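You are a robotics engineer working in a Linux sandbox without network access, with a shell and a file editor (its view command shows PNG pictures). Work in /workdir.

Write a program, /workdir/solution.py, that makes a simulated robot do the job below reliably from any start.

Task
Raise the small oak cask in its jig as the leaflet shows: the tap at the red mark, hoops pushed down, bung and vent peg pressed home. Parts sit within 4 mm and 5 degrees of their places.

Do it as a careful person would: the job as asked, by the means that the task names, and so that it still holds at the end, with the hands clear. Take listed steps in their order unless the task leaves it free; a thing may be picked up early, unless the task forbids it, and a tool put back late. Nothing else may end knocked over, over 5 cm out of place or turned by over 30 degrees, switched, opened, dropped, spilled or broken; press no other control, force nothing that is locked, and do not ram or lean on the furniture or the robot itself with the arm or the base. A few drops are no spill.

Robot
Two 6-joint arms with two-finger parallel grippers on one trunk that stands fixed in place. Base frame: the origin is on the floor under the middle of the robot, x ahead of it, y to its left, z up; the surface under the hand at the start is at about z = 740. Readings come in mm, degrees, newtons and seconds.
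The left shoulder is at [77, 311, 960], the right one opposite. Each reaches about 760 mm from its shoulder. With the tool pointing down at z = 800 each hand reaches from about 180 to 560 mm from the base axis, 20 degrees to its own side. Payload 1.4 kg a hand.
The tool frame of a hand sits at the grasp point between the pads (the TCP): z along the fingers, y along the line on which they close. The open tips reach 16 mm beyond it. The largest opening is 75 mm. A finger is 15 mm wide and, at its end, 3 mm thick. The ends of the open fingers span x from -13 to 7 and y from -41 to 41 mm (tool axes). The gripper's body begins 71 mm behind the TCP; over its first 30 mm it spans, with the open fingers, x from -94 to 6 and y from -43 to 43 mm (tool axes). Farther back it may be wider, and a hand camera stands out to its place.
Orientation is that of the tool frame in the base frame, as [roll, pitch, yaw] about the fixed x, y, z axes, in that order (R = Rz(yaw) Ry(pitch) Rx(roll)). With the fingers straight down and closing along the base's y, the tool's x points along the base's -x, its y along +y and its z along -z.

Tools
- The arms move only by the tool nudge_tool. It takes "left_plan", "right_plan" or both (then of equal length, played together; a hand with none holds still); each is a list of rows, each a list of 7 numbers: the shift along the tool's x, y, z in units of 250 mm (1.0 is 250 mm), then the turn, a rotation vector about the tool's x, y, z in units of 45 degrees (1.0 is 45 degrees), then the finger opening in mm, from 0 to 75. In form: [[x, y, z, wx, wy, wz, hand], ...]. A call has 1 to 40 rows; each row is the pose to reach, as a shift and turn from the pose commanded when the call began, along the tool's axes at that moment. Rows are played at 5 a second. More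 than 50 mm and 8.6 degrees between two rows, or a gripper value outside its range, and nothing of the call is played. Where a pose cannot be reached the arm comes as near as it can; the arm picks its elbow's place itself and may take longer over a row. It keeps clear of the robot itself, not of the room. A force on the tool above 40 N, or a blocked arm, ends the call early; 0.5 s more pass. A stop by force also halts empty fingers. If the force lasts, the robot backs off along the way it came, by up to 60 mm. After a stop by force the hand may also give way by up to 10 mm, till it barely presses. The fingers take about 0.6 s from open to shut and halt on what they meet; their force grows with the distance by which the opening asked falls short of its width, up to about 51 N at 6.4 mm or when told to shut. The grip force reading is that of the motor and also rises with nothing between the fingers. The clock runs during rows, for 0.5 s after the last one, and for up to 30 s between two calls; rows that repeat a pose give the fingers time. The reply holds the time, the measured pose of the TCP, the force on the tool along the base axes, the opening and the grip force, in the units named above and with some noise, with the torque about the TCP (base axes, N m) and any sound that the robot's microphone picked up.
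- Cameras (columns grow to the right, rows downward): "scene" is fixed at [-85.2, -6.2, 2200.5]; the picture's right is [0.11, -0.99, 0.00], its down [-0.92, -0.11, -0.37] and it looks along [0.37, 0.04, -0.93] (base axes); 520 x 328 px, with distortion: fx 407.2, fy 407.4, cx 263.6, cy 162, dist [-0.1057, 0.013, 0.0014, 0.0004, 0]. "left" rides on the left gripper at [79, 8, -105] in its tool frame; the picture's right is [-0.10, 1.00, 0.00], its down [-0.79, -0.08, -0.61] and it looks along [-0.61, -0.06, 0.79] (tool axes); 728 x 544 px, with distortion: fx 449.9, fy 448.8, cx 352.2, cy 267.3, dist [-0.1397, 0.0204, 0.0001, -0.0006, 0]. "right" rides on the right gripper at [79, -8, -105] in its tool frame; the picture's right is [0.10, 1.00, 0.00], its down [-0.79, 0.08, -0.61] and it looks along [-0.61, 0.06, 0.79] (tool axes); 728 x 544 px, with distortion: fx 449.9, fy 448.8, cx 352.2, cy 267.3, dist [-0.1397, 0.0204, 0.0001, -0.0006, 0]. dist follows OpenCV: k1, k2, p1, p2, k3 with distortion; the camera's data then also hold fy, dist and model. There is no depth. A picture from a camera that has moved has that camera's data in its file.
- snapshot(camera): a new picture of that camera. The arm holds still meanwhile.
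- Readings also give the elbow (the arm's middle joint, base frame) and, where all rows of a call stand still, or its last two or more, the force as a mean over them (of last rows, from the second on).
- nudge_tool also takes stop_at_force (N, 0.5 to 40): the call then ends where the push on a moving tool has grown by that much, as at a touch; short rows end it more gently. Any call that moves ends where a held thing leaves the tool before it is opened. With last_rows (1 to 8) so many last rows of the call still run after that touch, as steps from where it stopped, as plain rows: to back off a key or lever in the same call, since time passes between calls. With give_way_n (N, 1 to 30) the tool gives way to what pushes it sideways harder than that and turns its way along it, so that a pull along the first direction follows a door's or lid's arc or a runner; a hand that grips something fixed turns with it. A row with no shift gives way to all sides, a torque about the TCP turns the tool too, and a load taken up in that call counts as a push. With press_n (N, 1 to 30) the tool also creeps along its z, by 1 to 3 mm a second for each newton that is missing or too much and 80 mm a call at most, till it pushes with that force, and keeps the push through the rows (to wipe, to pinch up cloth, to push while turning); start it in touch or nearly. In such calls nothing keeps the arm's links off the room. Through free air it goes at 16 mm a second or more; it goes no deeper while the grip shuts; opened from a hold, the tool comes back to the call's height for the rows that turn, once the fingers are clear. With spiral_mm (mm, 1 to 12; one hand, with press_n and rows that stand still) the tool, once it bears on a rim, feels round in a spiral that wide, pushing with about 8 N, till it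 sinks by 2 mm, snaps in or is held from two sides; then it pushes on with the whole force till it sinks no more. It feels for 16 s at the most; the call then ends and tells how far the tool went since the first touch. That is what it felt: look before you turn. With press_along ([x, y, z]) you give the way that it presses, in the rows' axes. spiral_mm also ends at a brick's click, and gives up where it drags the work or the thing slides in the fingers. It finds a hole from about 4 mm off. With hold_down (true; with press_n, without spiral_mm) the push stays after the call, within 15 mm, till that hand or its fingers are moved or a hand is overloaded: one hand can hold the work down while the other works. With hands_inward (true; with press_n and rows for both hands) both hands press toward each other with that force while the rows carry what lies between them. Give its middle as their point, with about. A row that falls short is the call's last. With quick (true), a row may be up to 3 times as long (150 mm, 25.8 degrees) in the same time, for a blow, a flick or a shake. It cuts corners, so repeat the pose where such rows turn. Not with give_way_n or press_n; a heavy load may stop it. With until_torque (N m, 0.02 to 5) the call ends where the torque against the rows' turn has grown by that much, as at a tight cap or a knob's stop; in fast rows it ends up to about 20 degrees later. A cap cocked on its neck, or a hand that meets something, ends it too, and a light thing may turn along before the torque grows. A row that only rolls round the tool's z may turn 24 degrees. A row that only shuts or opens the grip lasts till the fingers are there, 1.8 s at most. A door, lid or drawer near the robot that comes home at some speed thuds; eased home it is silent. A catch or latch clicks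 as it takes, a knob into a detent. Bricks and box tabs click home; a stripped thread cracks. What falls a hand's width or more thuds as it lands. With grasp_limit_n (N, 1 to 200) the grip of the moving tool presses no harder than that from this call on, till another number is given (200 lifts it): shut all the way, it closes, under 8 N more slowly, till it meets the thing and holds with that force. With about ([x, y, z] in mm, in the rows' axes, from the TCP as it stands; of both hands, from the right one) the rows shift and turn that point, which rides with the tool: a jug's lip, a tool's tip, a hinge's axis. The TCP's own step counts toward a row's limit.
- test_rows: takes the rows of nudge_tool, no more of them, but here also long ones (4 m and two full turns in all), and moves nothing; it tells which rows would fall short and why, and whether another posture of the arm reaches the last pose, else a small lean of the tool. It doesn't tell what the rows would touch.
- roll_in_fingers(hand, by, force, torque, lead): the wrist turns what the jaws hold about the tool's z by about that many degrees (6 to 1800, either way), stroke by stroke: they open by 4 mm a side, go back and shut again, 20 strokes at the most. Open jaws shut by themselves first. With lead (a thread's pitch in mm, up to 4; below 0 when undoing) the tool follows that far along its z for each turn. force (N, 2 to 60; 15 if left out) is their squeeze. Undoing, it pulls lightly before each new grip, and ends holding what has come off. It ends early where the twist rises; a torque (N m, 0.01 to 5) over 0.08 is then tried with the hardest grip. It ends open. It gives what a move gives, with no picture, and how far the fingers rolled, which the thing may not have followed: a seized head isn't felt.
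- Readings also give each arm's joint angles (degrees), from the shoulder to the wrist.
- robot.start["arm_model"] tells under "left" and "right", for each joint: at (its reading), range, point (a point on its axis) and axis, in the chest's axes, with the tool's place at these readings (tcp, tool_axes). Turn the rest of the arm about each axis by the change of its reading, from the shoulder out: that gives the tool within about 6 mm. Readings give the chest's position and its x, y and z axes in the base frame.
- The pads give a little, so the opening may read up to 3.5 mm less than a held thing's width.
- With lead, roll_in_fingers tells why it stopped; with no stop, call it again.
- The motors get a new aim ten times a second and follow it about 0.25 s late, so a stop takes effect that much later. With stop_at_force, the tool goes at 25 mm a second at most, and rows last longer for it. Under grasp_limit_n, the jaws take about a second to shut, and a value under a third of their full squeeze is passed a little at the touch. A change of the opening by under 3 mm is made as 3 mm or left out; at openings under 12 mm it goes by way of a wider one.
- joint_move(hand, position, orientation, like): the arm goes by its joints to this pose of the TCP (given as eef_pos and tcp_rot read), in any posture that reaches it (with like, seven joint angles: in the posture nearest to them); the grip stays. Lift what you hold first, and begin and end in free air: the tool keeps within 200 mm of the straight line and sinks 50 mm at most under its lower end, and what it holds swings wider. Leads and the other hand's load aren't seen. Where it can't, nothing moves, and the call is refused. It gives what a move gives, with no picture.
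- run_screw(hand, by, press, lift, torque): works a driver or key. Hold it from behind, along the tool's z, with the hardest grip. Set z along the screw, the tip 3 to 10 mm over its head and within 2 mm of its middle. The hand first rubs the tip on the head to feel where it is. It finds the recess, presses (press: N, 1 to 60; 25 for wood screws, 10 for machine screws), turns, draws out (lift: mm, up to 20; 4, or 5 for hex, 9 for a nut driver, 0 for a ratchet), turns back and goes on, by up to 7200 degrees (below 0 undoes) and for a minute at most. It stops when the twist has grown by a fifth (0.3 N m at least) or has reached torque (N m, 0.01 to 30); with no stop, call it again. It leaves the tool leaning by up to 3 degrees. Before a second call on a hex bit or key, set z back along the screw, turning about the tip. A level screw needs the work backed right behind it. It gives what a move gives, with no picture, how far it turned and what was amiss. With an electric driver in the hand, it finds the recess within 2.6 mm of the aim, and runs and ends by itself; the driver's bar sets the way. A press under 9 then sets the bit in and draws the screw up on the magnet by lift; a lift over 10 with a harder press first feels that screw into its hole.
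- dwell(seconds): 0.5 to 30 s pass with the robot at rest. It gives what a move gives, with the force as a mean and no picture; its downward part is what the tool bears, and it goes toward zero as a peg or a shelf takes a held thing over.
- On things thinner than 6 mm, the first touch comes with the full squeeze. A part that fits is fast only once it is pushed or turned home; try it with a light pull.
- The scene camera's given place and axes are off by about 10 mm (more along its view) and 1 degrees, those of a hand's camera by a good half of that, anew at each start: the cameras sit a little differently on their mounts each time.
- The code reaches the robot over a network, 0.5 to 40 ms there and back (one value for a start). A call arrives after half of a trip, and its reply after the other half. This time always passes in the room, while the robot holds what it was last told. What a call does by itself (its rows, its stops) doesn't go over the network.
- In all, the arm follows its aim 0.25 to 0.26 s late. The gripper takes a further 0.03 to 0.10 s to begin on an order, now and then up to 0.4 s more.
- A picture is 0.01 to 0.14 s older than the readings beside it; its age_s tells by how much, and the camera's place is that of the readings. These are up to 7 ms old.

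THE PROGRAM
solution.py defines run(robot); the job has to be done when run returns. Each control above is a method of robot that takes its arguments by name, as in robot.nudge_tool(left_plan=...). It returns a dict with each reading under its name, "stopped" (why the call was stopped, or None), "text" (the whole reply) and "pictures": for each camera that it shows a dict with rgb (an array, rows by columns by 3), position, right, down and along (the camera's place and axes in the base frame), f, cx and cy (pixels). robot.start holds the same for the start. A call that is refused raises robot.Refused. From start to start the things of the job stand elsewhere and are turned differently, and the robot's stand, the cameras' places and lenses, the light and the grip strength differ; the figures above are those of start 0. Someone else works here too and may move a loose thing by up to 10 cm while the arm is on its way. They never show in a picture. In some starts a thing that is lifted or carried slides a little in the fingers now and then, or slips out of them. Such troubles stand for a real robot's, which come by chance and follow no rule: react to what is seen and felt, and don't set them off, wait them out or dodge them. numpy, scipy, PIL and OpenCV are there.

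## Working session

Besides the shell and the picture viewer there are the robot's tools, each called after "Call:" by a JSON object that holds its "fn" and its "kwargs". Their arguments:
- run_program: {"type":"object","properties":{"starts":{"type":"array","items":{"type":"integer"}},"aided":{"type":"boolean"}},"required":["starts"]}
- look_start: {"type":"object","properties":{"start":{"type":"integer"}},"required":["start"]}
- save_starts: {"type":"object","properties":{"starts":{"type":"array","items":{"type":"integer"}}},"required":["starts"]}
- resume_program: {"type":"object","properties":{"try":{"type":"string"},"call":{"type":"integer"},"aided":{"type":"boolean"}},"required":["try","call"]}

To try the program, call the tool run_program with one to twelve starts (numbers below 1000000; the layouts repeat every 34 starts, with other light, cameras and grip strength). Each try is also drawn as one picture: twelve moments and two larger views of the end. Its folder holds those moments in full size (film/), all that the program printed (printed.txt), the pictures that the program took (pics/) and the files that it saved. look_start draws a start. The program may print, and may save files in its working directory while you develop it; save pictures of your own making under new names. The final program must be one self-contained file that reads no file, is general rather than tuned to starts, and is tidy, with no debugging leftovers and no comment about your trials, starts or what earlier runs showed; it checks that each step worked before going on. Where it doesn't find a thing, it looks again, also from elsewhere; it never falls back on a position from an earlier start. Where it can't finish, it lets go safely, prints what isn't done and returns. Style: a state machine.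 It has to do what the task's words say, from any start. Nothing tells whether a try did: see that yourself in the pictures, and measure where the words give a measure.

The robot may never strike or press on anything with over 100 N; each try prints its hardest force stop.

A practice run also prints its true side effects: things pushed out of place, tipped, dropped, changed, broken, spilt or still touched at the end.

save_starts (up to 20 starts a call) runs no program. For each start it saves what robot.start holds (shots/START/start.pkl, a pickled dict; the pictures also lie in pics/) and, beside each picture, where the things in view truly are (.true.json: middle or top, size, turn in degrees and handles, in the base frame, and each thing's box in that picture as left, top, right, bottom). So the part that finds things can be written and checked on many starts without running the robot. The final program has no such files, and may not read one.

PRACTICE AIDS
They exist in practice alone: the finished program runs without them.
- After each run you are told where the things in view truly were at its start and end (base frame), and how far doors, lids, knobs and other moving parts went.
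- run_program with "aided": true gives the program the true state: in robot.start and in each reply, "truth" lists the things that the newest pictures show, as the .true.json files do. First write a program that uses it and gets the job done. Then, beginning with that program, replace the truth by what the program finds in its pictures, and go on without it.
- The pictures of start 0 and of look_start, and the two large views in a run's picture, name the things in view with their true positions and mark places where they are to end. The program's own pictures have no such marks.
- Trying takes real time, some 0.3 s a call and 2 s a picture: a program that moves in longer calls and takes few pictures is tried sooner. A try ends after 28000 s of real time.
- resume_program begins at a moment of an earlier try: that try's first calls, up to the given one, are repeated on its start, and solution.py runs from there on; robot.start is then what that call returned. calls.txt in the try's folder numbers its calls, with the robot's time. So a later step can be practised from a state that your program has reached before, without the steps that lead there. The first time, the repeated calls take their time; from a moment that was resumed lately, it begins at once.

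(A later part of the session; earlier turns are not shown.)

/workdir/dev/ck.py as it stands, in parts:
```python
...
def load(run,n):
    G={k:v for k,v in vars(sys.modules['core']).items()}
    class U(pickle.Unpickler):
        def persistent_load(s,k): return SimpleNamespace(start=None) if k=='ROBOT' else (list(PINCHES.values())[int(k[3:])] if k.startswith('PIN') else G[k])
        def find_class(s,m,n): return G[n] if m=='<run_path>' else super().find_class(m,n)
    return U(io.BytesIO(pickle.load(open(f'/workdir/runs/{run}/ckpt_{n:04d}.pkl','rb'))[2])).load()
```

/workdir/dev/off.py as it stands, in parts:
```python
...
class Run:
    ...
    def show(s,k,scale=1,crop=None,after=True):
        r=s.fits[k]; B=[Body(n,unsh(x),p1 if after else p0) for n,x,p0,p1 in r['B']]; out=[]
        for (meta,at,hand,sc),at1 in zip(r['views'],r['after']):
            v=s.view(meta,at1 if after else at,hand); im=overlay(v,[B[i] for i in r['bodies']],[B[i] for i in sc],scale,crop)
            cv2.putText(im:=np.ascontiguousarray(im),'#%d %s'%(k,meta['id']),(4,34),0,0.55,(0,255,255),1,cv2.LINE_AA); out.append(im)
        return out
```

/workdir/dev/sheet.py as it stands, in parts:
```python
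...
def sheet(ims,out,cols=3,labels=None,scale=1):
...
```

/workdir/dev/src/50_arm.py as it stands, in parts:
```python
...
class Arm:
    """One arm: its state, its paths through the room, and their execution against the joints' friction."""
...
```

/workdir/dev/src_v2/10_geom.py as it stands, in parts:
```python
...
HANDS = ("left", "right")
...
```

```bash
cd /workdir/runs; ls -d 024*; for s in 13 14 9 0; do echo "== $s"; grep -E "MOVE|TROUBLE|LOST|REPLY|CKPT all" 024_start$s/log.txt | sed -E 's/(first|second) rack stave [0-9]//; s/ +/ /g' | cut -c1-150; done; ls 024_start13/*.pkl 024_start14/*.pkl | tr '\n' ' '
```

```text
024_start0
024_start1
024_start13
024_start14
024_start2
024_start9
== 13
[150 338s 28s] MOVE None -> 0 left 0 lean 10.00
[188 421s 36s] MOVE None -> 9 right 0 lean 35.00
[223 500s 42s] MOVE None -> 8 left 0 lean 5.00
[259 582s 49s] MOVE None -> 7 left 0 lean 15.00
[290 644s 54s] MOVE None -> 6 left 0 lean 25.00
[327 717s 59s] MOVE None -> 1 left 0 lean 15.00
[366 798s 64s] MOVE None -> 5 left 0 lean 45.00
[405 878s 69s] MOVE None -> 2 left 0 lean 25.00
[444 960s 74s] MOVE None -> 4 right 0 lean 40.00
[484 1039s 76s] TROUBLE the does not stand in its slot
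[485 1040s 77s] MOVE None -> 3 right 0 lean 35.00
[523 1110s 80s] TROUBLE the does not stand in its slot
[527 1120s 80s] CKPT all
== 14
[128 273s 27s] MOVE None -> 0 left 0 lean 20.00
[160 337s 34s] MOVE None -> 8 left 0 lean 10.00
[188 406s 38s] TROUBLE the has not gone into the groove
[210 436s 43s] MOVE None -> 7 left 0 lean 15.00
[248 509s 49s] MOVE None -> 9 right 0 lean 35.00
[284 584s 56s] MOVE None -> 1 left 0 lean 15.00
[318 658s 61s] MOVE None -> 2 left 0 lean 30.00
[329 686s 62s] REPLY nudge_tool stopped in row 7 (left hand): the held thing left the tool; the commanded pose is now the measured one ["left joints a
[329 686s 62s] LOST the has slipped out of the fingers {'name': 'oak stave', 'centre': [376.0, -108.0, 821.0], 'size': [43.0, 17.0, 150.0], 'yaw': -76
[366 751s 67s] MOVE None -> 3 right 0 lean 35.00
[400 825s 73s] MOVE None -> 4 right 0 lean 40.00
[441 898s 77s] MOVE None -> 5 left 0 lean 50.00
[473 985s 81s] TROUBLE the has not gone into the groove
[493 1013s 84s] MOVE None -> 6 left 0 lean 30.00
[530 1087s 88s] TROUBLE the does not stand in its slot
[534 1104s 88s] CKPT all
== 9
[114 252s 28s] MOVE None -> 0 right 0 lean 35.00
[151 326s 35s] MOVE None -> 2 left 0 lean 20.00
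[186 406s 42s] MOVE 2 -> 4 right 0 lean 45.00
[229 495s 48s] MOVE None -> 3 right 0 lean 30.00
[253 550s 51s] TROUBLE the has not gone into the groove
[269 577s 52s] REPLY nudge_tool stopped in row 5 (right hand): the force on the tool passed its limit at 40 N (the readings are from after the stop); 
[269 577s 52s] TROUBLE the right arm was stopped: stopped in row 5 (right hand): the force on the tool passed its limit at 40 N (the readings are from
[285 607s 54s] TROUBLE the has not gone into the groove
[310 645s 59s] MOVE None -> 9 right 0 lean 35.00
[348 727s 65s] MOVE None -> 2 right 0 lean 15.00
[378 796s 69s] TROUBLE the has not gone into the groove
[399 834s 72s] TROUBLE the has not gone into the groove
[420 864s 76s] MOVE None -> 1 left 0 lean 20.00
[460 957s 84s] MOVE None -> 5 left 0 lean 50.00
[497 1038s 89s] MOVE None -> 8 right 0 lean 45.00
[537 1122s 95s] MOVE None -> 6 left 0 lean 25.00
[561 1182s 97s] TROUBLE the has not gone into the groove
[579 1217s 99s] TROUBLE the has not gone into the groove
[596 1248s 100s] TROUBLE the has not gone into the groove
[615 1281s 102s] TROUBLE the has not gone into the groove
== 0
[132 279s 28s] MOVE None -> 0 left 0 lean 15.00
[165 345s 35s] MOVE None -> 1 left 0 lean 25.00
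[199 415s 41s] MOVE None -> 2 left 0 lean 25.00
[230 472s 47s] MOVE None -> 3 left 0 lean 35.00
[264 544s 53s] MOVE None -> 4 right 0 lean 40.00
[299 621s 57s] MOVE None -> 9 left 0 lean 10.00
[323 686s 61s] TROUBLE the has not gone into the groove
[324 687s 61s] TROUBLE the right arm finds no place to watch from
[325 689s 61s] TROUBLE the right arm finds no place to watch from
[326 690s 62s] TROUBLE the right arm finds no place to watch from
024_start13/ckpt_0061.pkl 024_start13/ckpt_0090.pkl 024_start13/ckpt_0150.pkl 024_start13/ckpt_0188.pkl 024_start13/ckpt_0223.pkl 024_start13/ckpt_0259.pkl 024_start13/ckpt_0290.pkl 024_start13/ckpt_0327.pkl 024_start13/ckpt_0366.pkl 024_start13/ckpt_0405.pkl 024_start13/ckpt_0444.pkl 024_start13/ckpt_0485.pkl 024_start13/ckpt_0524.pkl 024_start13/ckpt_0527.pkl 024_start13/fits.pkl 024_start14/ckpt_0061.pkl 024_start14/ckpt_0089.pkl 024_start14/ckpt_0128.pkl 024_start14/ckpt_0160.pkl 024_start14/ckpt_0210.pkl 024_start14/ckpt_0248.pkl 024_start14/ckpt_0284.pkl 024_start14/ckpt_0318.pkl 024_start14/ckpt_0366.pkl 024_start14/ckpt_0400.pkl 024_start14/ckpt_0441.pkl 024_start14/ckpt_0493.pkl 024_start14/ckpt_0531.pkl 024_start14/ckpt_0534.pkl 024_start14/fits.pkl 
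```

View /workdir/runs/024_start14/film.png

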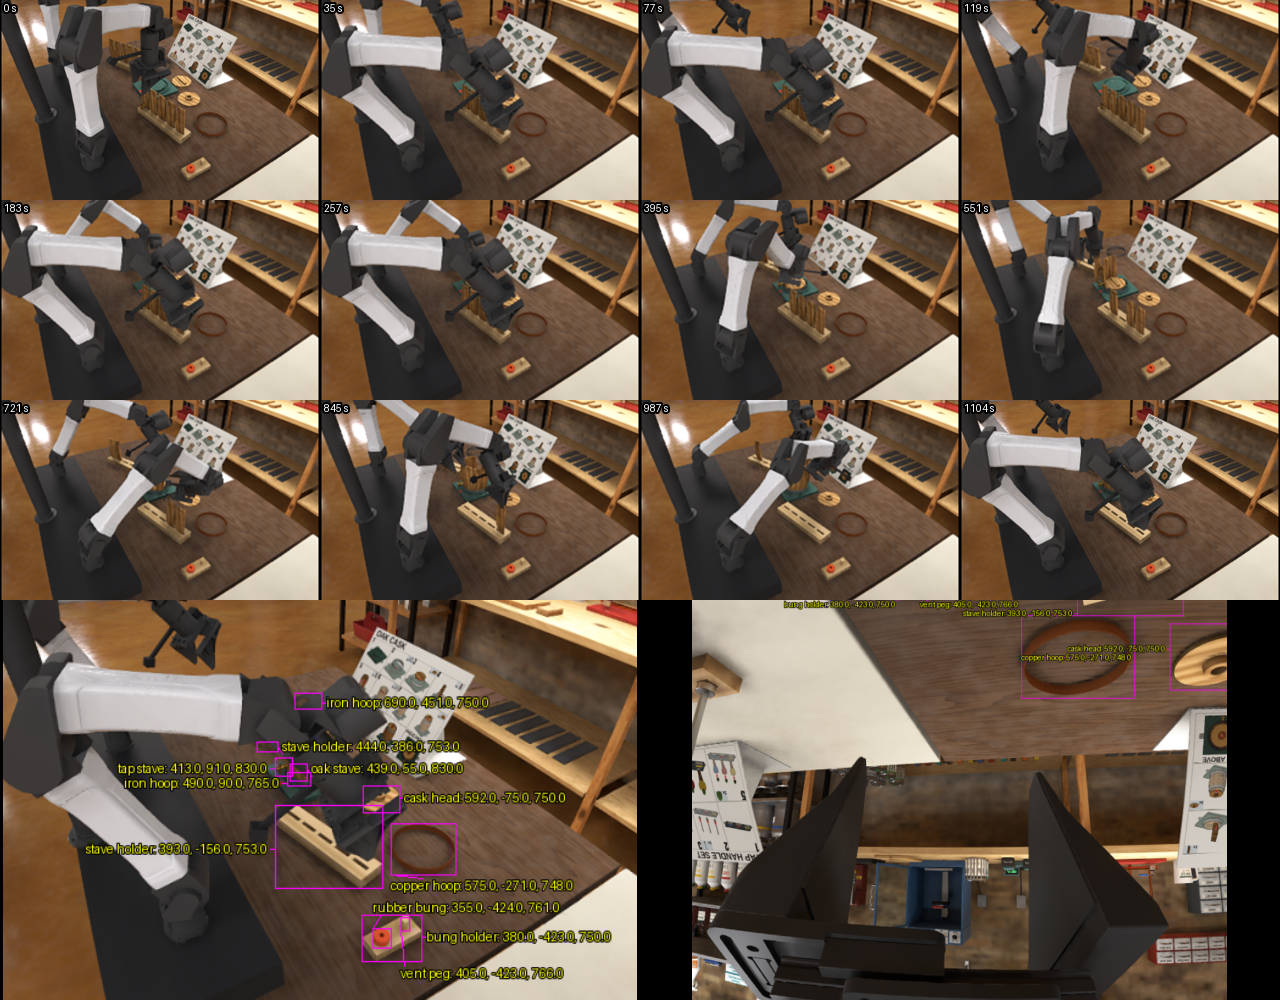

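```bash
cd /workdir/runs; cat > ../dev/lg.sh <<'E'
#!/bin/bash
# lg.sh run from to : compact log between call numbers
awk -v a=$2 -v b=$3 '{n=substr($1,2)+0; if(n>=a&&n<=b)print}' /workdir/runs/$1/log.txt | grep -v -E "${4:- fit#|CKPT}" | sed -E 's/^\[([0-9]+) [0-9]+s [0-9]+s\] +/\1 /; s/(first|second) rack stave [0-9]/st/g; s/ +/ /g; s/\[ /[/g; s/ \]/]/g' | cut -c1-${5:-150}
E
chmod +x ../dev/lg.sh; ../dev/lg.sh 024_start14 172 210; echo; ../dev/lg.sh 024_start9 240 310;  echo; ../dev/lg.sh 024_start0 308 324
```

```text
174 watch from [52.1 -253.7 116.]
176 locate st True 8 [7.5 -2. 30.8] [-0.2 -0.9 0.8]
177 steer [-0.5 0.4 -0.4]
179 locate st True 8 [5.5 1. 26.6] [0.1 -0.1 0.3]
180 bear [0. 0. -0.8] -> 8 [4.9 1.2 21.7] [-0. 0.4 -0.] w 7.80
181 bear [-0.3 0. -1.] -> 8 [-2.1 0.2 17.4] [0.4 0.4 0.1] w 7.80
182 bear [0.1 0. -1.] -> 8 [0.3 0.7 12.] [0.4 -0.1 0.3] w 7.80
183 bear [0.1 0. -1.] -> 8 [0.7 0.1 7.4] [0.2 -0.2 0.2] w 7.80
184 bear [0.1 0. -1.] -> 8 [0.5 0.4 2.] [0.1 -0.1 0.3] w 7.80
185 bear [0. 0. -0.3] -> 8 [0.1 -0.2 4.4] [-0. 0.2 0.1] w 7.80
187 locate st True 8 [0.1 0.3 5.6] [-0. 0.1 0.3]
188 TROUBLE the st has not gone into the groove
189 watch from [53.9 -254.8 117.8]
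191 locate st True 8 [5.5 0.8 28.3] [0.3 -0.3 0.3]
192 steer [0.4 -0.1 0.5]
194 locate st True 8 [6.5 -0.3 27.3] [-0. -0.1 -0.1]
195 bear [0. 0. -0.8] -> 8 [5.5 -0. 20.9] [-0.3 0.5 -0.2] w 7.80
196 bear [-0.3 0. -1.] -> 8 [-1.6 -0.2 19.4] [-0.1 0.4 0.2] w 7.80
197 bear [-0.7 0. -1.] -> 8 [-3.3 1.3 17.] [0.2 0.5 0.2] w 7.80
198 bear [0.1 0. -1.] -> 8 [-0.9 1. 9.2] [0.1 0.2 0.3] w 7.80
199 bear [0.1 0. -1.] -> 8 [-0.1 0.2 2.8] [-0. 0.2 0.2] w 7.80
200 bear [0.1 0. -1.] -> 8 [-0.6 0.4 1.3] [0.1 0.2 -0.] w 7.80
201 bear [0. 0. -0.3] -> 8 [-1.5 0.9 1.4] [0.1 0.4 -0.] w 7.80
203 locate st True 8 [-2. 0.6 2.5] [0.2 0.3 -0.]
209 locate st True 8 [0. -0.2 0.4] [0.1 -0.1 0.2]
209 TRUTH {'name': 'oak stave', 'centre': [471.0, 149.0, 830.0], 'size': [43.0, 17.0, 150.0], 'yaw': -162.0, 'tilt': 0, 'foot_top_z': [755.0, 905.0]}
210 MOVE st None -> 7 left 0 lean 15.00

240 watch from [-91.1 188.2 121.]
242 locate st True 3 [16.8 -13.4 28.6] [0.6 -0.7 -0.5]
244 steer [-0.9 1. 0.4]
246 locate st True 3 [5.2 0. 26.7] [0.1 0.1 0.1]
247 bear [0. 0. -0.8] -> 3 [4.4 -1. 17.1] [-0.3 0.1 0.1] w 7.50
248 bear [0.1 0. -1.] -> 3 [2. -3.7 9.4] [-0.7 -0.3 0.1] w 7.50
249 bear [0.1 0. -1.] -> 3 [1.2 -4.6 1.5] [-0.7 -0.2 -0.1] w 7.50
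250 bear [0. 0. -0.3] -> 3 [-0.1 -0. 8.1] [0.2 -0.2 0.1] w 7.50
252 locate st True 3 [0.5 -0.5 8.7] [-0.1 -0.2 0.1]
253 TROUBLE the st has not gone into the groove
255 watch from [-102.1 151.6 108.7]
257 locate st True 3 [9.6 -14.2 27.8] [-0.3 0.1 0.1]
259 steer [-1.5 2.6 5.6]
261 locate st True 3 [5.5 3. 33.2] [0.8 0.1 0.]
263 steer [0.8 -1.6 -2.9]
265 locate st True 3 [6.3 -1.6 23.9] [-0.5 -0.2 0.]
266 bear [0. 0. -0.8] -> 3 [5.1 -1.9 20.9] [-0.1 0. 0.2] w 7.50
267 bear [-0.3 0. -1.] -> 3 [-1.8 -1.8 17.6] [-0.4 0.3 -0.1] w 7.50
268 bear [0.1 0. -1.] -> 3 [1. -3.7 9.9] [-0.6 -0.1 -0.2] w 7.50
269 REPLY nudge_tool stopped in row 5 (right hand): the force on the tool passed its limit at 40 N (the readings are from after the stop); the command
269 TROUBLE the right arm was stopped: stopped in row 5 (right hand): the force on the tool passed its limit at 40 N (the readings are from after the 
270 watch from [-102.7 152.5 109.7]
272 locate st True 3 [11.9 -12. 26.3] [-0.2 0.2 -0.4]
274 steer [-2.1 1.4 5.3]
276 locate st True 3 [4.2 1. 32.2] [0.5 0.3 0.]
277 bear [0. 0. -0.8] -> 3 [7.2 -2.6 22.6] [-0. 0. -0.1] w 7.50
278 bear [-0.3 0. -1.] -> 3 [-1.6 -3.6 16.8] [-0.5 -0.1 0.2] w 7.50
279 bear [0.1 0. -1.] -> 3 [1.2 -4.2 11.8] [-0.6 -0.3 -0.1] w 7.50
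280 bear [0.1 0. -1.] -> 3 [1. -3.9 4.9] [-0.7 -0.4 -0.] w 7.50
281 bear [0.1 0. -1.] -> 3 [1.3 -3.9 0.9] [-0.5 -0.4 -0.] w 7.50
282 bear [0. 0. -0.3] -> 3 [-0.1 0.3 3.1] [0.2 -0.1 0.1] w 7.50
284 locate st True 3 [-0. 0.8 3.8] [0.6 0.1 0.1]
285 TROUBLE the st has not gone into the groove
286 watch from [-101.1 152. 107.3]
288 locate st True 3 [11.5 -14. 29.1] [-0.3 -0.6 0.1]
290 steer [-0.5 3.4 7.6]
292 locate st True 3 [6.8 4. 34.9] [1. -0.1 -0.1]
294 steer [-0.4 -0.3 0.9]
296 locate st True 3 [6. -0.4 27.8] [-0. 0. -0.1]
297 bear [0. 0. -0.8] -> 3 [6.4 1.3 22.3] [0.1 0. 0.1] w 7.50
298 bear [-0.3 0. -1.] -> 3 [-0. -5.4 15.2] [-0.9 0.1 0.] w 7.50
299 bear [0.1 0. -1.] -> 3 [2.1 -4.7 8.] [-0.9 -0.2 0.3] w 7.50
300 bear [0.1 0. -1.] -> 3 [1.8 -3.2 1.] [-0.7 -0.2 0.1] w 7.50
301 bear [0. 0. -0.3] -> 3 [1.6 -0.2 1.1] [0. -0.2 0.] w 7.50
303 locate st True 3 [0.8 -0.3 1.2] [-0. -0. 0.]
309 locate st True 3 [0.2 -1.5 0.8] [0.6 4. 0.6]
309 TRUTH {'name': 'oak stave', 'centre': [510.0, 25.0, 830.0], 'size': [43.0, 17.0, 150.0], 'yaw': 18.0, 'tilt': 5, 'foot_top_z': [754.0, 905.0]}
310 MOVE st None -> 9 right 0 lean 35.00

309 picked st left w 7.80 q [11.6 16.6 83.2 73.5 -8.7 -57.5]
312 watch from [-44.8 -196.1 218.8]
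314 locate st True 9 [12.3 -5.9 30.4] [2.9 -0.3 1.]
315 steer [0.7 -0.2 -1.7]
317 locate st True 9 [6.2 0.5 25.6] [0.4 -0.1 -0.2]
318 bear [0. 0. -0.8] -> 9 [5.6 -1.1 21.2] [-0.1 0.2 0.2] w 7.80
319 bear [-0.3 0. -1.] -> 9 [-1.7 -2.2 20.7] [-0.1 0.4 0.2] w 7.80
320 bear [-0.7 0. -1.] -> 9 [-2.6 -0.9 19.8] [-0.1 0.4 0.1] w 7.80
321 bear [-1.1 0. -1.] -> 9 [-3. -2.5 20.6] [-0.1 0.5 0.1] w 7.80
322 bear [-1.7 0. -1.] -> 9 [-4. -1. 20.1] [0. 0.6 0.3] w 7.80
323 TROUBLE the st has not gone into the groove
324 TROUBLE the right arm finds no place to watch from
```

```bash
cd /workdir/runs; ../dev/lg.sh 024_start9 362 399 | grep -v steer; echo;  ../dev/lg.sh 024_start9 550 596| grep -v steer; echo; ../dev/lg.sh 024_start14 455 473| grep -v steer; for s in 0 9 13 14; do echo $s; grep -B1 -E "TRUTH" 024_start$s/log.txt | grep -v "^--" | sed -E "s/.*locate .* (True|False)/\1/; s/.*'centre': //; s/'size.*'yaw'/yaw/; s/'foot.*//; s/ +/ /g" | paste - - ; done; grep picked 024_start9/log.txt | cut -c1-120
```

```text
362 locate st True 2 [10.6 -11. 29.6] [-0.9 -1.5 0.7]
366 locate st True 2 [4.6 2.3 27.3] [0.6 0. -0.]
369 locate st True 2 [6.8 -1.7 25.3] [-0.6 0.2 0.3]
370 bear [0. 0. -0.8] -> 2 [6.3 0.9 21.] [0.1 0. -0.1] w 7.80
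371 bear [-0.3 0. -1.] -> 2 [-1.1 -1.4 18.9] [-0.5 0.3 -0.1] w 7.80
372 bear [-0.7 0. -1.] -> 2 [-2.6 -2.7 16.6] [-0.7 0.3 0.1] w 7.80
373 bear [0.1 0. -1.] -> 2 [1.1 -2.6 7.9] [-0.7 -0.2 0.1] w 7.80
374 bear [0.1 0. -1.] -> 2 [0.4 -2.8 0.9] [-0.6 -0. 0.] w 7.80
375 bear [0. 0. -0.3] -> 2 [1.7 -0.6 0.7] [-0.1 -0.1 -0.1] w 7.80
377 locate st True 2 [-0.7 -4.8 1.3] [-1.5 0.3 -0.]
378 TROUBLE the st has not gone into the groove
379 watch from [-227.4 91. 71.6]
381 locate st True 2 [12.8 -4.3 31.3] [1.2 -0.9 -0.1]
385 locate st True 2 [6.1 3.5 28.9] [1.1 0.4 0.1]
389 locate st True 2 [6.9 -1.8 27.5] [-0.4 -0.2 0.2]
393 locate st True 2 [7.4 -0.5 28.1] [-0.3 -0.2 0.1]
394 bear [0. 0. -0.8] -> 2 [5.5 -0.7 21.9] [0.2 0.1 0.2] w 7.80
395 bear [-0.3 0. -1.] -> 2 [-4.1 0.7 24.2] [0.1 1. -0.2] w 7.80
396 bear [-0.7 0. -1.] -> 2 [-6.8 2.2 24.4] [0.2 1.4 -0.1] w 7.80
397 bear [-1.1 0. -1.] -> 2 [-12.2 0.8 24.4] [0.6 1.8 -0.] w 7.80
398 bear [-1.7 0. -1.] -> 2 [-16.5 0.2 24.8] [0.3 2.6 0.3] w 7.80
399 TROUBLE the st has not gone into the groove

551 locate st False 6 [13.8 13. 31.4] [0.1 0. 0.3]
554 locate st False 6 [5.4 0.7 27.1] [0.1 0.1 0.1]
555 bear [0. 0. -0.8] -> 6 [5. 3. 16.8] [0.3 0.2 -0.1] w 7.50
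556 bear [0.1 0. -1.] -> 6 [4.5 2.6 9.7] [0.4 -0.2 0.2] w 7.50
557 bear [0.1 0. -1.] -> 6 [4.6 -0.3 9.3] [-0.1 -0.6 0.2] w 7.50
558 bear [0.5 0. -2.5] -> 6 [6.7 1.3 8.3] [-0.1 -1. 0.2] w 7.50
559 bear [-0.3 0. -4.] -> 6 [4.6 0.4 8.] [0.2 -0.6 0.2] w 7.50
560 bear [0. 0. -7.] -> 6 [4.9 1.7 6.8] [0.3 -0.9 0.] w 7.50
561 TROUBLE the st has not gone into the groove
563 watch from [18.9 -259.8 145.5]
565 locate st True 6 [15.1 6.7 27.8] [-1.8 -0.3 -0.4]
568 locate st True 6 [7.1 -0.1 26.4] [-0.1 0.1 -0.2]
569 bear [0. 0. -0.8] -> 6 [7. 0.8 17.9] [0. -0.1 -0.2] w 7.50
570 bear [0.1 0. -1.] -> 6 [5.9 3.9 11.6] [0.7 -0.7 0.2] w 7.50
571 bear [0.1 0. -1.] -> 6 [6. 3.6 7.8] [0.7 -0.9 0.6] w 7.50
572 bear [0.1 0. -1.] -> 6 [6.4 3. 7.4] [0.1 -1.2 0.5] w 7.50
573 bear [0.5 0. -2.5] -> 6 [8.4 4.4 7.] [0.1 -1.2 0.5] w 7.50
574 bear [-0.3 0. -4.] -> 6 [6.1 2.8 6.8] [0.5 -1.2 0.6] w 7.50
575 bear [0. 0. -7.] -> 6 [6.7 4.4 6.] [0.5 -1.3 0.3] w 7.50
576 bear [0. 0. -0.3] -> 6 [6.4 2.3 8.] [0.2 -1.1 0.4] w 7.50
578 locate st True 6 [6.8 3.7 7.8] [0.9 -1.1 0.3]
579 TROUBLE the st has not gone into the groove
580 watch from [19.7 -258.1 143.8]
582 locate st True 6 [11. 7.7 30.1] [-1.7 0. 0.5]
586 locate st True 6 [5.2 0.3 26.5] [0.2 0.1 -0.2]
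587 bear [0. 0. -0.8] -> 6 [5.7 0.9 19.7] [0.1 -0. -0.] w 7.50
588 bear [-0.3 0. -1.] -> 6 [-3.2 4. 20.4] [0.6 0.5 0.2] w 7.50
589 bear [-0.7 0. -1.] -> 6 [-6.6 4.8 18.7] [0.7 0.9 -0.] w 7.50
590 bear [-1.1 0. -1.] -> 6 [-7.4 3.6 20.2] [0.8 0.9 -0.1] w 7.50
591 bear [-1.7 0. -1.] -> 6 [-8.5 3.1 18.6] [0.7 1.1 -0.1] w 7.50
592 bear [0.1 0. -1.] -> 6 [-2.6 2.6 18.8] [0.2 0. 0.2] w 7.50
593 bear [0.5 0. -2.5] -> 6 [-1.2 3.7 18.1] [0.2 -0.2 0.3] w 7.50
594 bear [-0.3 0. -4.] -> 6 [-3.1 3.5 18.3] [0.6 -0. 0.1] w 7.50
595 bear [0. 0. -7.] -> 6 [-1.2 5.3 17.2] [0.8 -0.1 0.1] w 7.50
596 TROUBLE the st has not gone into the groove

458 watch from [85.3 -218.3 74.8]
460 locate st True 5 [21.5 8.9 18.9] [-0.8 -2.3 -0.3]
464 locate st True 5 [7.2 0.9 26.5] [0.4 -1. -0.2]
465 bear [0. 0. -0.8] -> 5 [4.8 -0.4 20.8] [-0.1 -0.5 0.2] w 7.40
466 bear [-0.3 0. -1.] -> 5 [-2.5 -0.4 15.8] [0.2 -0.1 -0.2] w 7.10
467 bear [0.1 0. -1.] -> 5 [-0.6 -0.2 10.2] [0.3 -0.2 0.1] w 7.10
468 bear [0.1 0. -1.] -> 5 [-0.5 0.8 4.7] [0.3 -0.3 0.3] w 7.10
469 bear [0.1 0. -1.] -> 5 [-0.7 0.1 0.9] [0.2 -0.5 0.4] w 7.40
470 bear [0. 0. -0.3] -> 5 [-0.4 -0.4 3.6] [0. -0.5 -0.] w 7.40
472 locate st True 5 [-0.1 -1.8 3.6] [-0.2 -0.7 0.1]
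473 TROUBLE the st has not gone into the groove
0
True 0 [-0.7 -0.4 0.1] [0.2 5.2 0.3]	[409.0, 88.0, 828.0], yaw: -90.0, 'tilt': 5, 
True 1 [ 0.7 -0.5 0.1] [0.2 0.3 0.2]	[439.0, 55.0, 830.0], yaw: -53.0, 'tilt': 0, 
True 2 [ 0.8 -1.7 0.5] [0.2 0.4 0.2]	[469.0, 32.0, 830.0], yaw: -19.0, 'tilt': 0, 
True 3 [-0.1 -0.6 0.4] [-0.4 3.1 -1. ]	[510.0, 27.0, 830.0], yaw: 17.0, 'tilt': 4, 
True 4 [-0.5 -1.8 -0.1] [-0.7 2.7 0.6]	[544.0, 49.0, 830.0], yaw: 54.0, 'tilt': 5, 
9
True 0 [ 0.5 -0.7 -0. ] [-0.2 2.6 -0.3]	[411.0, 91.0, 829.0], yaw: -91.0, 'tilt': 3, 
True 2 [ 0.1 -0.3 0.6] [-0. 3.9 -0.4]	[469.0, 28.0, 830.0], yaw: -19.0, 'tilt': 4, 
True 4 [ 0.4 1.1 -0.3] [-0.3 3.3 0.6]	[545.0, 52.0, 830.0], yaw: 55.0, 'tilt': 4, 
True 3 [ 0.2 -1.5 0.8] [0.6 4. 0.6]	[510.0, 25.0, 830.0], yaw: 18.0, 'tilt': 5, 
True 9 [0.6 0.5 0.3] [-0.2 0.5 -1.3]	[439.0, 126.0, 830.0], yaw: -126.0, 'tilt': 0, 
True 2 [ 0.5 -0.8 0.9] [-0.7 1.5 -0.1]	[469.0, 29.0, 830.0], yaw: -20.0, 'tilt': 2, 
True 1 [ 1.2 -2.1 0.2] [-0. 0.3 0.6]	[439.0, 55.0, 830.0], yaw: -55.0, 'tilt': 0, 
True 5 [0.9 1.6 0.6] [0.1 1.7 0.6]	[554.0, 92.0, 830.0], yaw: 91.0, 'tilt': 2, 
True 8 [ 0.5 -1.5 0.1] [-0. 1.4 -0.2]	[472.0, 151.0, 830.0], yaw: -162.0, 'tilt': 2, 
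13
True 0 [0.8 1.2 0.5] [0.3 1.2 1.1]	[413.0, 88.0, 830.0], yaw: -89.0, 'tilt': 1, 
True 9 [0.1 0.8 0.5] [0. 3.9 1. ]	[435.0, 129.0, 830.0], yaw: -125.0, 'tilt': 5, 
True 8 [ 0. -1.6 -1.4] [-0. -0.2 0.8]	[471.0, 154.0, 830.0], yaw: -164.0, 'tilt': 4, 
True 7 [-0. -0.4 0.2] [ 0.3 -0.5 0.8]	[509.0, 149.0, 830.0], yaw: 162.0, 'tilt': 0, 
True 6 [0.6 1.3 0.3] [-0. 3.1 0.5]	[542.0, 129.0, 830.0], yaw: 127.0, 'tilt': 3, 
True 1 [0.4 0.7 1. ] [-0.2 0.6 0.3]	[440.0, 54.0, 830.0], yaw: -54.0, 'tilt': 0, 
True 5 [ 1. 3.4 -0.4] [1.1 2.5 1.5]	[554.0, 93.0, 830.0], yaw: 91.0, 'tilt': 2, 
True 2 [0.5 1.5 0.4] [0. 0.1 1.3]	[472.0, 31.0, 830.0], yaw: -18.0, 'tilt': 0, 
[484 1039s 76s] TROUBLE the first rack stave 4 does not stand in its slot	[540.0, 52.0, 830.0], yaw: 54.0, 'tilt': 0, 
[523 1110s 80s] TROUBLE the first rack stave 3 does not stand in its slot	[508.0, 31.0, 830.0], yaw: 17.0, 'tilt': 0, 
14
True 0 [ 0.6 -1. 0.4] [0.3 4.2 0.4]	[409.0, 91.0, 828.0], yaw: -90.0, 'tilt': 6, 
True 8 [ 0. -0.2 0.4] [ 0.1 -0.1 0.2]	[471.0, 149.0, 830.0], yaw: -162.0, 'tilt': 0, 
True 7 [0.2 0.1 0.4] [0.2 1. 0.8]	[509.0, 151.0, 830.0], yaw: 162.0, 'tilt': 1, 
True 9 [-0.2 1. 0.3] [-0. 4.6 0.6]	[434.0, 129.0, 830.0], yaw: -126.0, 'tilt': 6, 
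True 1 [1. 0.3 0.8] [0.7 0.3 0.4]	[439.0, 55.0, 830.0], yaw: -54.0, 'tilt': 0, 
True 2 [ 0.9 -0.9 0.4] [0. 0.2 0.6]	[470.0, 32.0, 830.0], yaw: -18.0, 'tilt': 0, 
True 3 [0. 2.3 0.2] [-0.8 0.6 0.9]	[510.0, 32.0, 830.0], yaw: 19.0, 'tilt': 0, 
True 4 [ 0.2 3.2 -0.2] [0.6 1.2 0.1]	[540.0, 53.0, 830.0], yaw: 54.0, 'tilt': 0, 
True 5 [0.1 2.1 0.6] [-0.2 -0. -0. ]	[551.0, 92.0, 830.0], yaw: 90.0, 'tilt': 0, 
[530 1087s 88s] TROUBLE the second rack stave 1 does not stand in its slot	[539.0, 129.0, 830.0], yaw: 127.0, 'tilt': 0, 
[71 176s 23s]   picked first iron hoop left w 2.10 q [-4.4 55.3 53.9 68.3 -2.  94.3]
[96 222s 25s]   picked bottom left w 15.00 q [-10.4  68.9  32.   51.5  41.2  48.4]
[124 275s 29s]   picked second rack stave 0 right w 7.50 q [ 16.1  30.1  65.7  64.3 -31.2 -55.9]
[161 352s 37s]   picked first rack stave 3 left w 7.50 q [ 5.9 20.7 76.5 83.5 23.  99.5]
[197 437s 43s]   picked first rack stave 3 right w 7.50 q [46.7 38.  56.7 60.1 36.8 60. ]
[239 521s 49s]   picked second rack stave 4 right w 7.50 q [  2.   30.3  64.4  92.8  28.  107.7]
[320 670s 60s]   picked second rack stave 2 right w 7.50 q [  1.2  26.5  72.1  71.8 -35.2 -72.6]
[358 749s 66s]   picked second rack stave 3 right w 7.80 q [ 14.8  40.3  52.2  94.2  12.5 -59.2]
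[431 895s 79s]   picked first rack stave 4 left w 7.50 q [-2.9 17.7 80.6 77.6 22.8 88.2]
[470 982s 85s]   picked first rack stave 1 left w 7.50 q [  3.3  19.7  85.4  63.8 -46.6 -80.6]
[508 1060s 90s]   picked second rack stave 1 right w 7.50 q [  5.2  23.7  79.   58.3 -42.6 -63.8]
[548 1153s 96s]   picked first rack stave 2 left w 7.50 q [  6.5  19.6  77.9  74.5 -21.4 -79.6]
```

```bash
cd /workdir/dev; grep -E "fit#" ../runs/024_start13/log.txt | grep -E "^\[(484|523) " | cut -c1-230; grep -E "fit#" ../runs/024_start9/log.txt | grep -E "^\[(551|568) " | cut -c1-230; cat > t18.py <<'E'
from off import *
for d in sorted(glob.glob('/workdir/runs/02[24]_*')):
    log=pickle.load(open(d+'/fits.pkl','rb'))[1]
    for h in HANDS:
        R=[e for e in log if e[0]=='play' and e[1]==h]
        if len(R)<18: continue
        S=np.array([np.clip((e[2][-1]-e[2][-2])/0.1,-1,1) for e in R]); E=np.array([e[3]-e[2][-1] for e in R]); out=[]; res=[]
        for j in range(6):
            k=np.abs(S[:,j])>0.99; A=np.c_[S[k,j],np.ones(k.sum())]; c=np.linalg.lstsq(A,E[k,j],rcond=None)[0]; out.append(0.85*Arm.FRICTION[j]-c[0]); res.append((E[k,j]-A@c).std())
        print(d[-11:],h[0],len(R),np.array(out),np.array(res))
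E
python t18.py
```

```text
[484 1039s 76s]  fit#188 locate ['484_left'] jig 0.90/0.84/24 [-0.3 -0.  -0.1  0.1  0.  -0.1]
[484 1039s 76s]  fit#189 locate ['484_left'] jig 0.90/0.82/24 [0. 0. 0. 0. 0. 0.] [-0.6 -0.   0.   0.1 -0.  -0. ]
[484 1039s 76s]  fit#190 locate ['484_left'] jig 0.90/0.82/24 [0. 0. 0. 0. 0. 0.] [-0.6 -0.   0.   0.1 -0.  -0. ]
[523 1110s 79s]  fit#207 locate ['523_left'] jig 0.90/0.85/24 [ 0.2 -0.1 -0.2  0.1  0.1 -0.1]
[523 1110s 80s]  fit#208 locate ['523_left'] jig 0.90/0.86/24 [0. 0. 0. 0. 0. 0.] [ 0.2 -0.1 -0.2  0.1  0.1 -0. ]
[523 1110s 80s]  fit#209 locate ['523_left'] jig 0.90/0.86/24 [0. 0. 0. 0. 0. 0.] [ 0.2 -0.1 -0.2  0.1  0.1 -0. ]
[551 1163s 96s]  fit#226 locate ['551_right']  [0. 0. 0. 0. 0. 0.]
[551 1163s 96s]  fit#227 locate ['551_right']  [0. 0. 0. 0. 0. 0.] [0. 0. 0. 0. 0. 0.]
[551 1163s 96s]  fit#228 locate ['551_right']  [0. 0. 0. 0. 0. 0.] [0. 0. 0. 0. 0. 0.]
[568 1196s 98s]  fit#234 locate ['568_right'] jig 0.96/0.78/82 first iron hoop 0.38/0.06/10 [ 0.   0.  -0.1 -0.  -0.1 -0.1]
[568 1196s 98s]  fit#235 locate ['568_right'] jig 0.96/0.78/82 first iron hoop 0.38/0.06/10 first rack stave 2 0.88/0.62/27 [-0.   0.1 -0.   0.   0.2  0. ] [-0. -0.  0.  0. -0. -0.]
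/022_start0 l 36 [0.29 1.01 0.65 0.67 0.57 0.4 ] [0.09 0.28 0.33 0.32 0.12 0.13]
/022_start1 l 33 [0.36 1.05 0.61 0.52 0.62 0.53] [0.09 0.26 0.32 0.33 0.29 0.1 ]
022_start13 l 35 [0.31 0.86 0.49 0.41 0.56 0.44] [0.13 0.32 0.49 0.36 0.16 0.15]
022_start13 r 34 [0.38 1.34 1.07 0.92 0.41 0.43] [0.1  1.37 2.42 2.14 0.25 0.2 ]
022_start14 l 31 [0.3  0.98 0.53 0.56 0.66 0.41] [0.07 0.31 0.38 0.3  0.16 0.14]
/022_start2 l 38 [0.37 1.01 0.38 0.36 0.66 0.56] [0.09 0.28 0.33 0.32 0.14 0.15]
/022_start2 r 20 [0.32 0.85 0.32 0.56 0.5  0.36] [0.14 0.33 0.54 0.35 0.1  0.13]
/022_start5 l 33 [0.32 0.87 0.48 0.56 0.68 0.53] [0.11 0.36 0.4  0.29 0.15 0.14]
/022_start5 r 18 [0.23 0.86 0.35 0.51 0.59 0.48] [0.07 0.35 0.59 0.24 0.11 0.13]
/022_start9 l 39 [0.31 0.92 0.59 0.84 0.56 0.36] [0.1  0.47 1.11 1.13 0.16 0.17]
/022_start9 r 35 [0.32 0.95 0.47 0.48 0.48 0.45] [0.13 0.28 0.33 0.31 0.15 0.15]
/024_start0 l 46 [0.3  1.05 0.58 0.65 0.53 0.36] [0.07 0.29 0.36 0.31 0.13 0.15]
/024_start0 r 21 [0.31 0.88 0.52 0.57 0.53 0.4 ] [0.08 0.31 0.53 0.3  0.12 0.13]
024_start13 l 49 [0.32 0.8  0.54 0.55 0.58 0.5 ] [0.16 0.28 0.44 0.35 0.14 0.17]
024_start13 r 39 [0.4  1.02 0.6  0.57 0.5  0.45] [0.2  0.37 0.54 0.4  0.2  0.23]
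024_start14 l 59 [0.26 0.97 0.59 0.68 0.69 0.39] [0.09 0.29 0.48 0.36 0.17 0.12]
024_start14 r 31 [0.41 0.81 0.47 0.71 0.69 0.37] [0.13 0.3  0.54 0.33 0.2  0.26]
/024_start9 l 48 [0.31 0.9  0.63 0.63 0.47 0.45] [0.11 0.31 0.36 0.39 0.15 0.18]
/024_start9 r 46 [0.29 0.97 0.56 0.53 0.45 0.46] [0.23 0.25 0.42 0.29 0.19 0.17]
```

```bash
cd /workdir/dev; grep -E "^\[269 " ../runs/024_start9/log.txt | head -1 | cut -c1-900; python - <<'E'
from off import *
a=Run('024_start13'); b=Run('024_start9'); c=Run('024_start14')
ims=a.show(189)+a.show(208)+b.show(227)+b.show(235)+c.show(len(c.fits)-1)+b.show([k for k,f in enumerate(b.fits) if f['call']==261][-1])
sheet([i[:440] for i in ims],'/workdir/pics/a.png',3,None,0.85)
for e in b.log:
    if e[0]=='play' and e[1]=='right' and e[5]=='second rack stave 4': print(e[2][-1],e[3]-e[2][-1],e[4])
E
```

```text
[269 577s 52s] REPLY nudge_tool stopped in row 5 (right hand): the force on the tool passed its limit at 40 N (the readings are from after the stop); the commanded pose is now the measured one ["right joints allow a turn about the tool's z of: [100.0, -140.0]", 'stops so far: 1, the hardest at 40 N', 'stopped in row 5 (right hand): the force on the tool passed its limit at 40 N (the readings are from after the stop); the commanded pose is now the measured one']
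[  2.    30.25  64.78  92.9   27.99 107.62] [ 0.04  0.08 -0.39 -0.08  0.01  0.12] [ 0.04 -0.16 -0.34  0.13  0.13  0.04]
[37.09 46.74 38.01 66.81  8.1  18.38] [-0.22  0.07  0.18 -0.08 -0.18 -0.08] [ 0.04 -0.21 -0.37 -0.14  0.05  0.05]
[36.61 48.16 35.54 68.04  6.93 18.01] [ 0.28  0.6  -0.67  0.43  0.2   0.29] [ 0.09 -0.21 -0.67  0.01  0.08  0.14]
[36.39 48.85 34.21 68.81  6.91 18.05] [-0.11  0.51 -0.18 -0.03 -0.19  0.35] [-0.03 -0.24 -0.34 -0.27  0.18  0.12]
[36.34 49.72 32.63 69.97  6.82 17.91] [ 0.29  0.2  -0.36  0.44  0.17  0.17] [-0.07  0.06 -0.39 -0.21  0.21  0.04]
```

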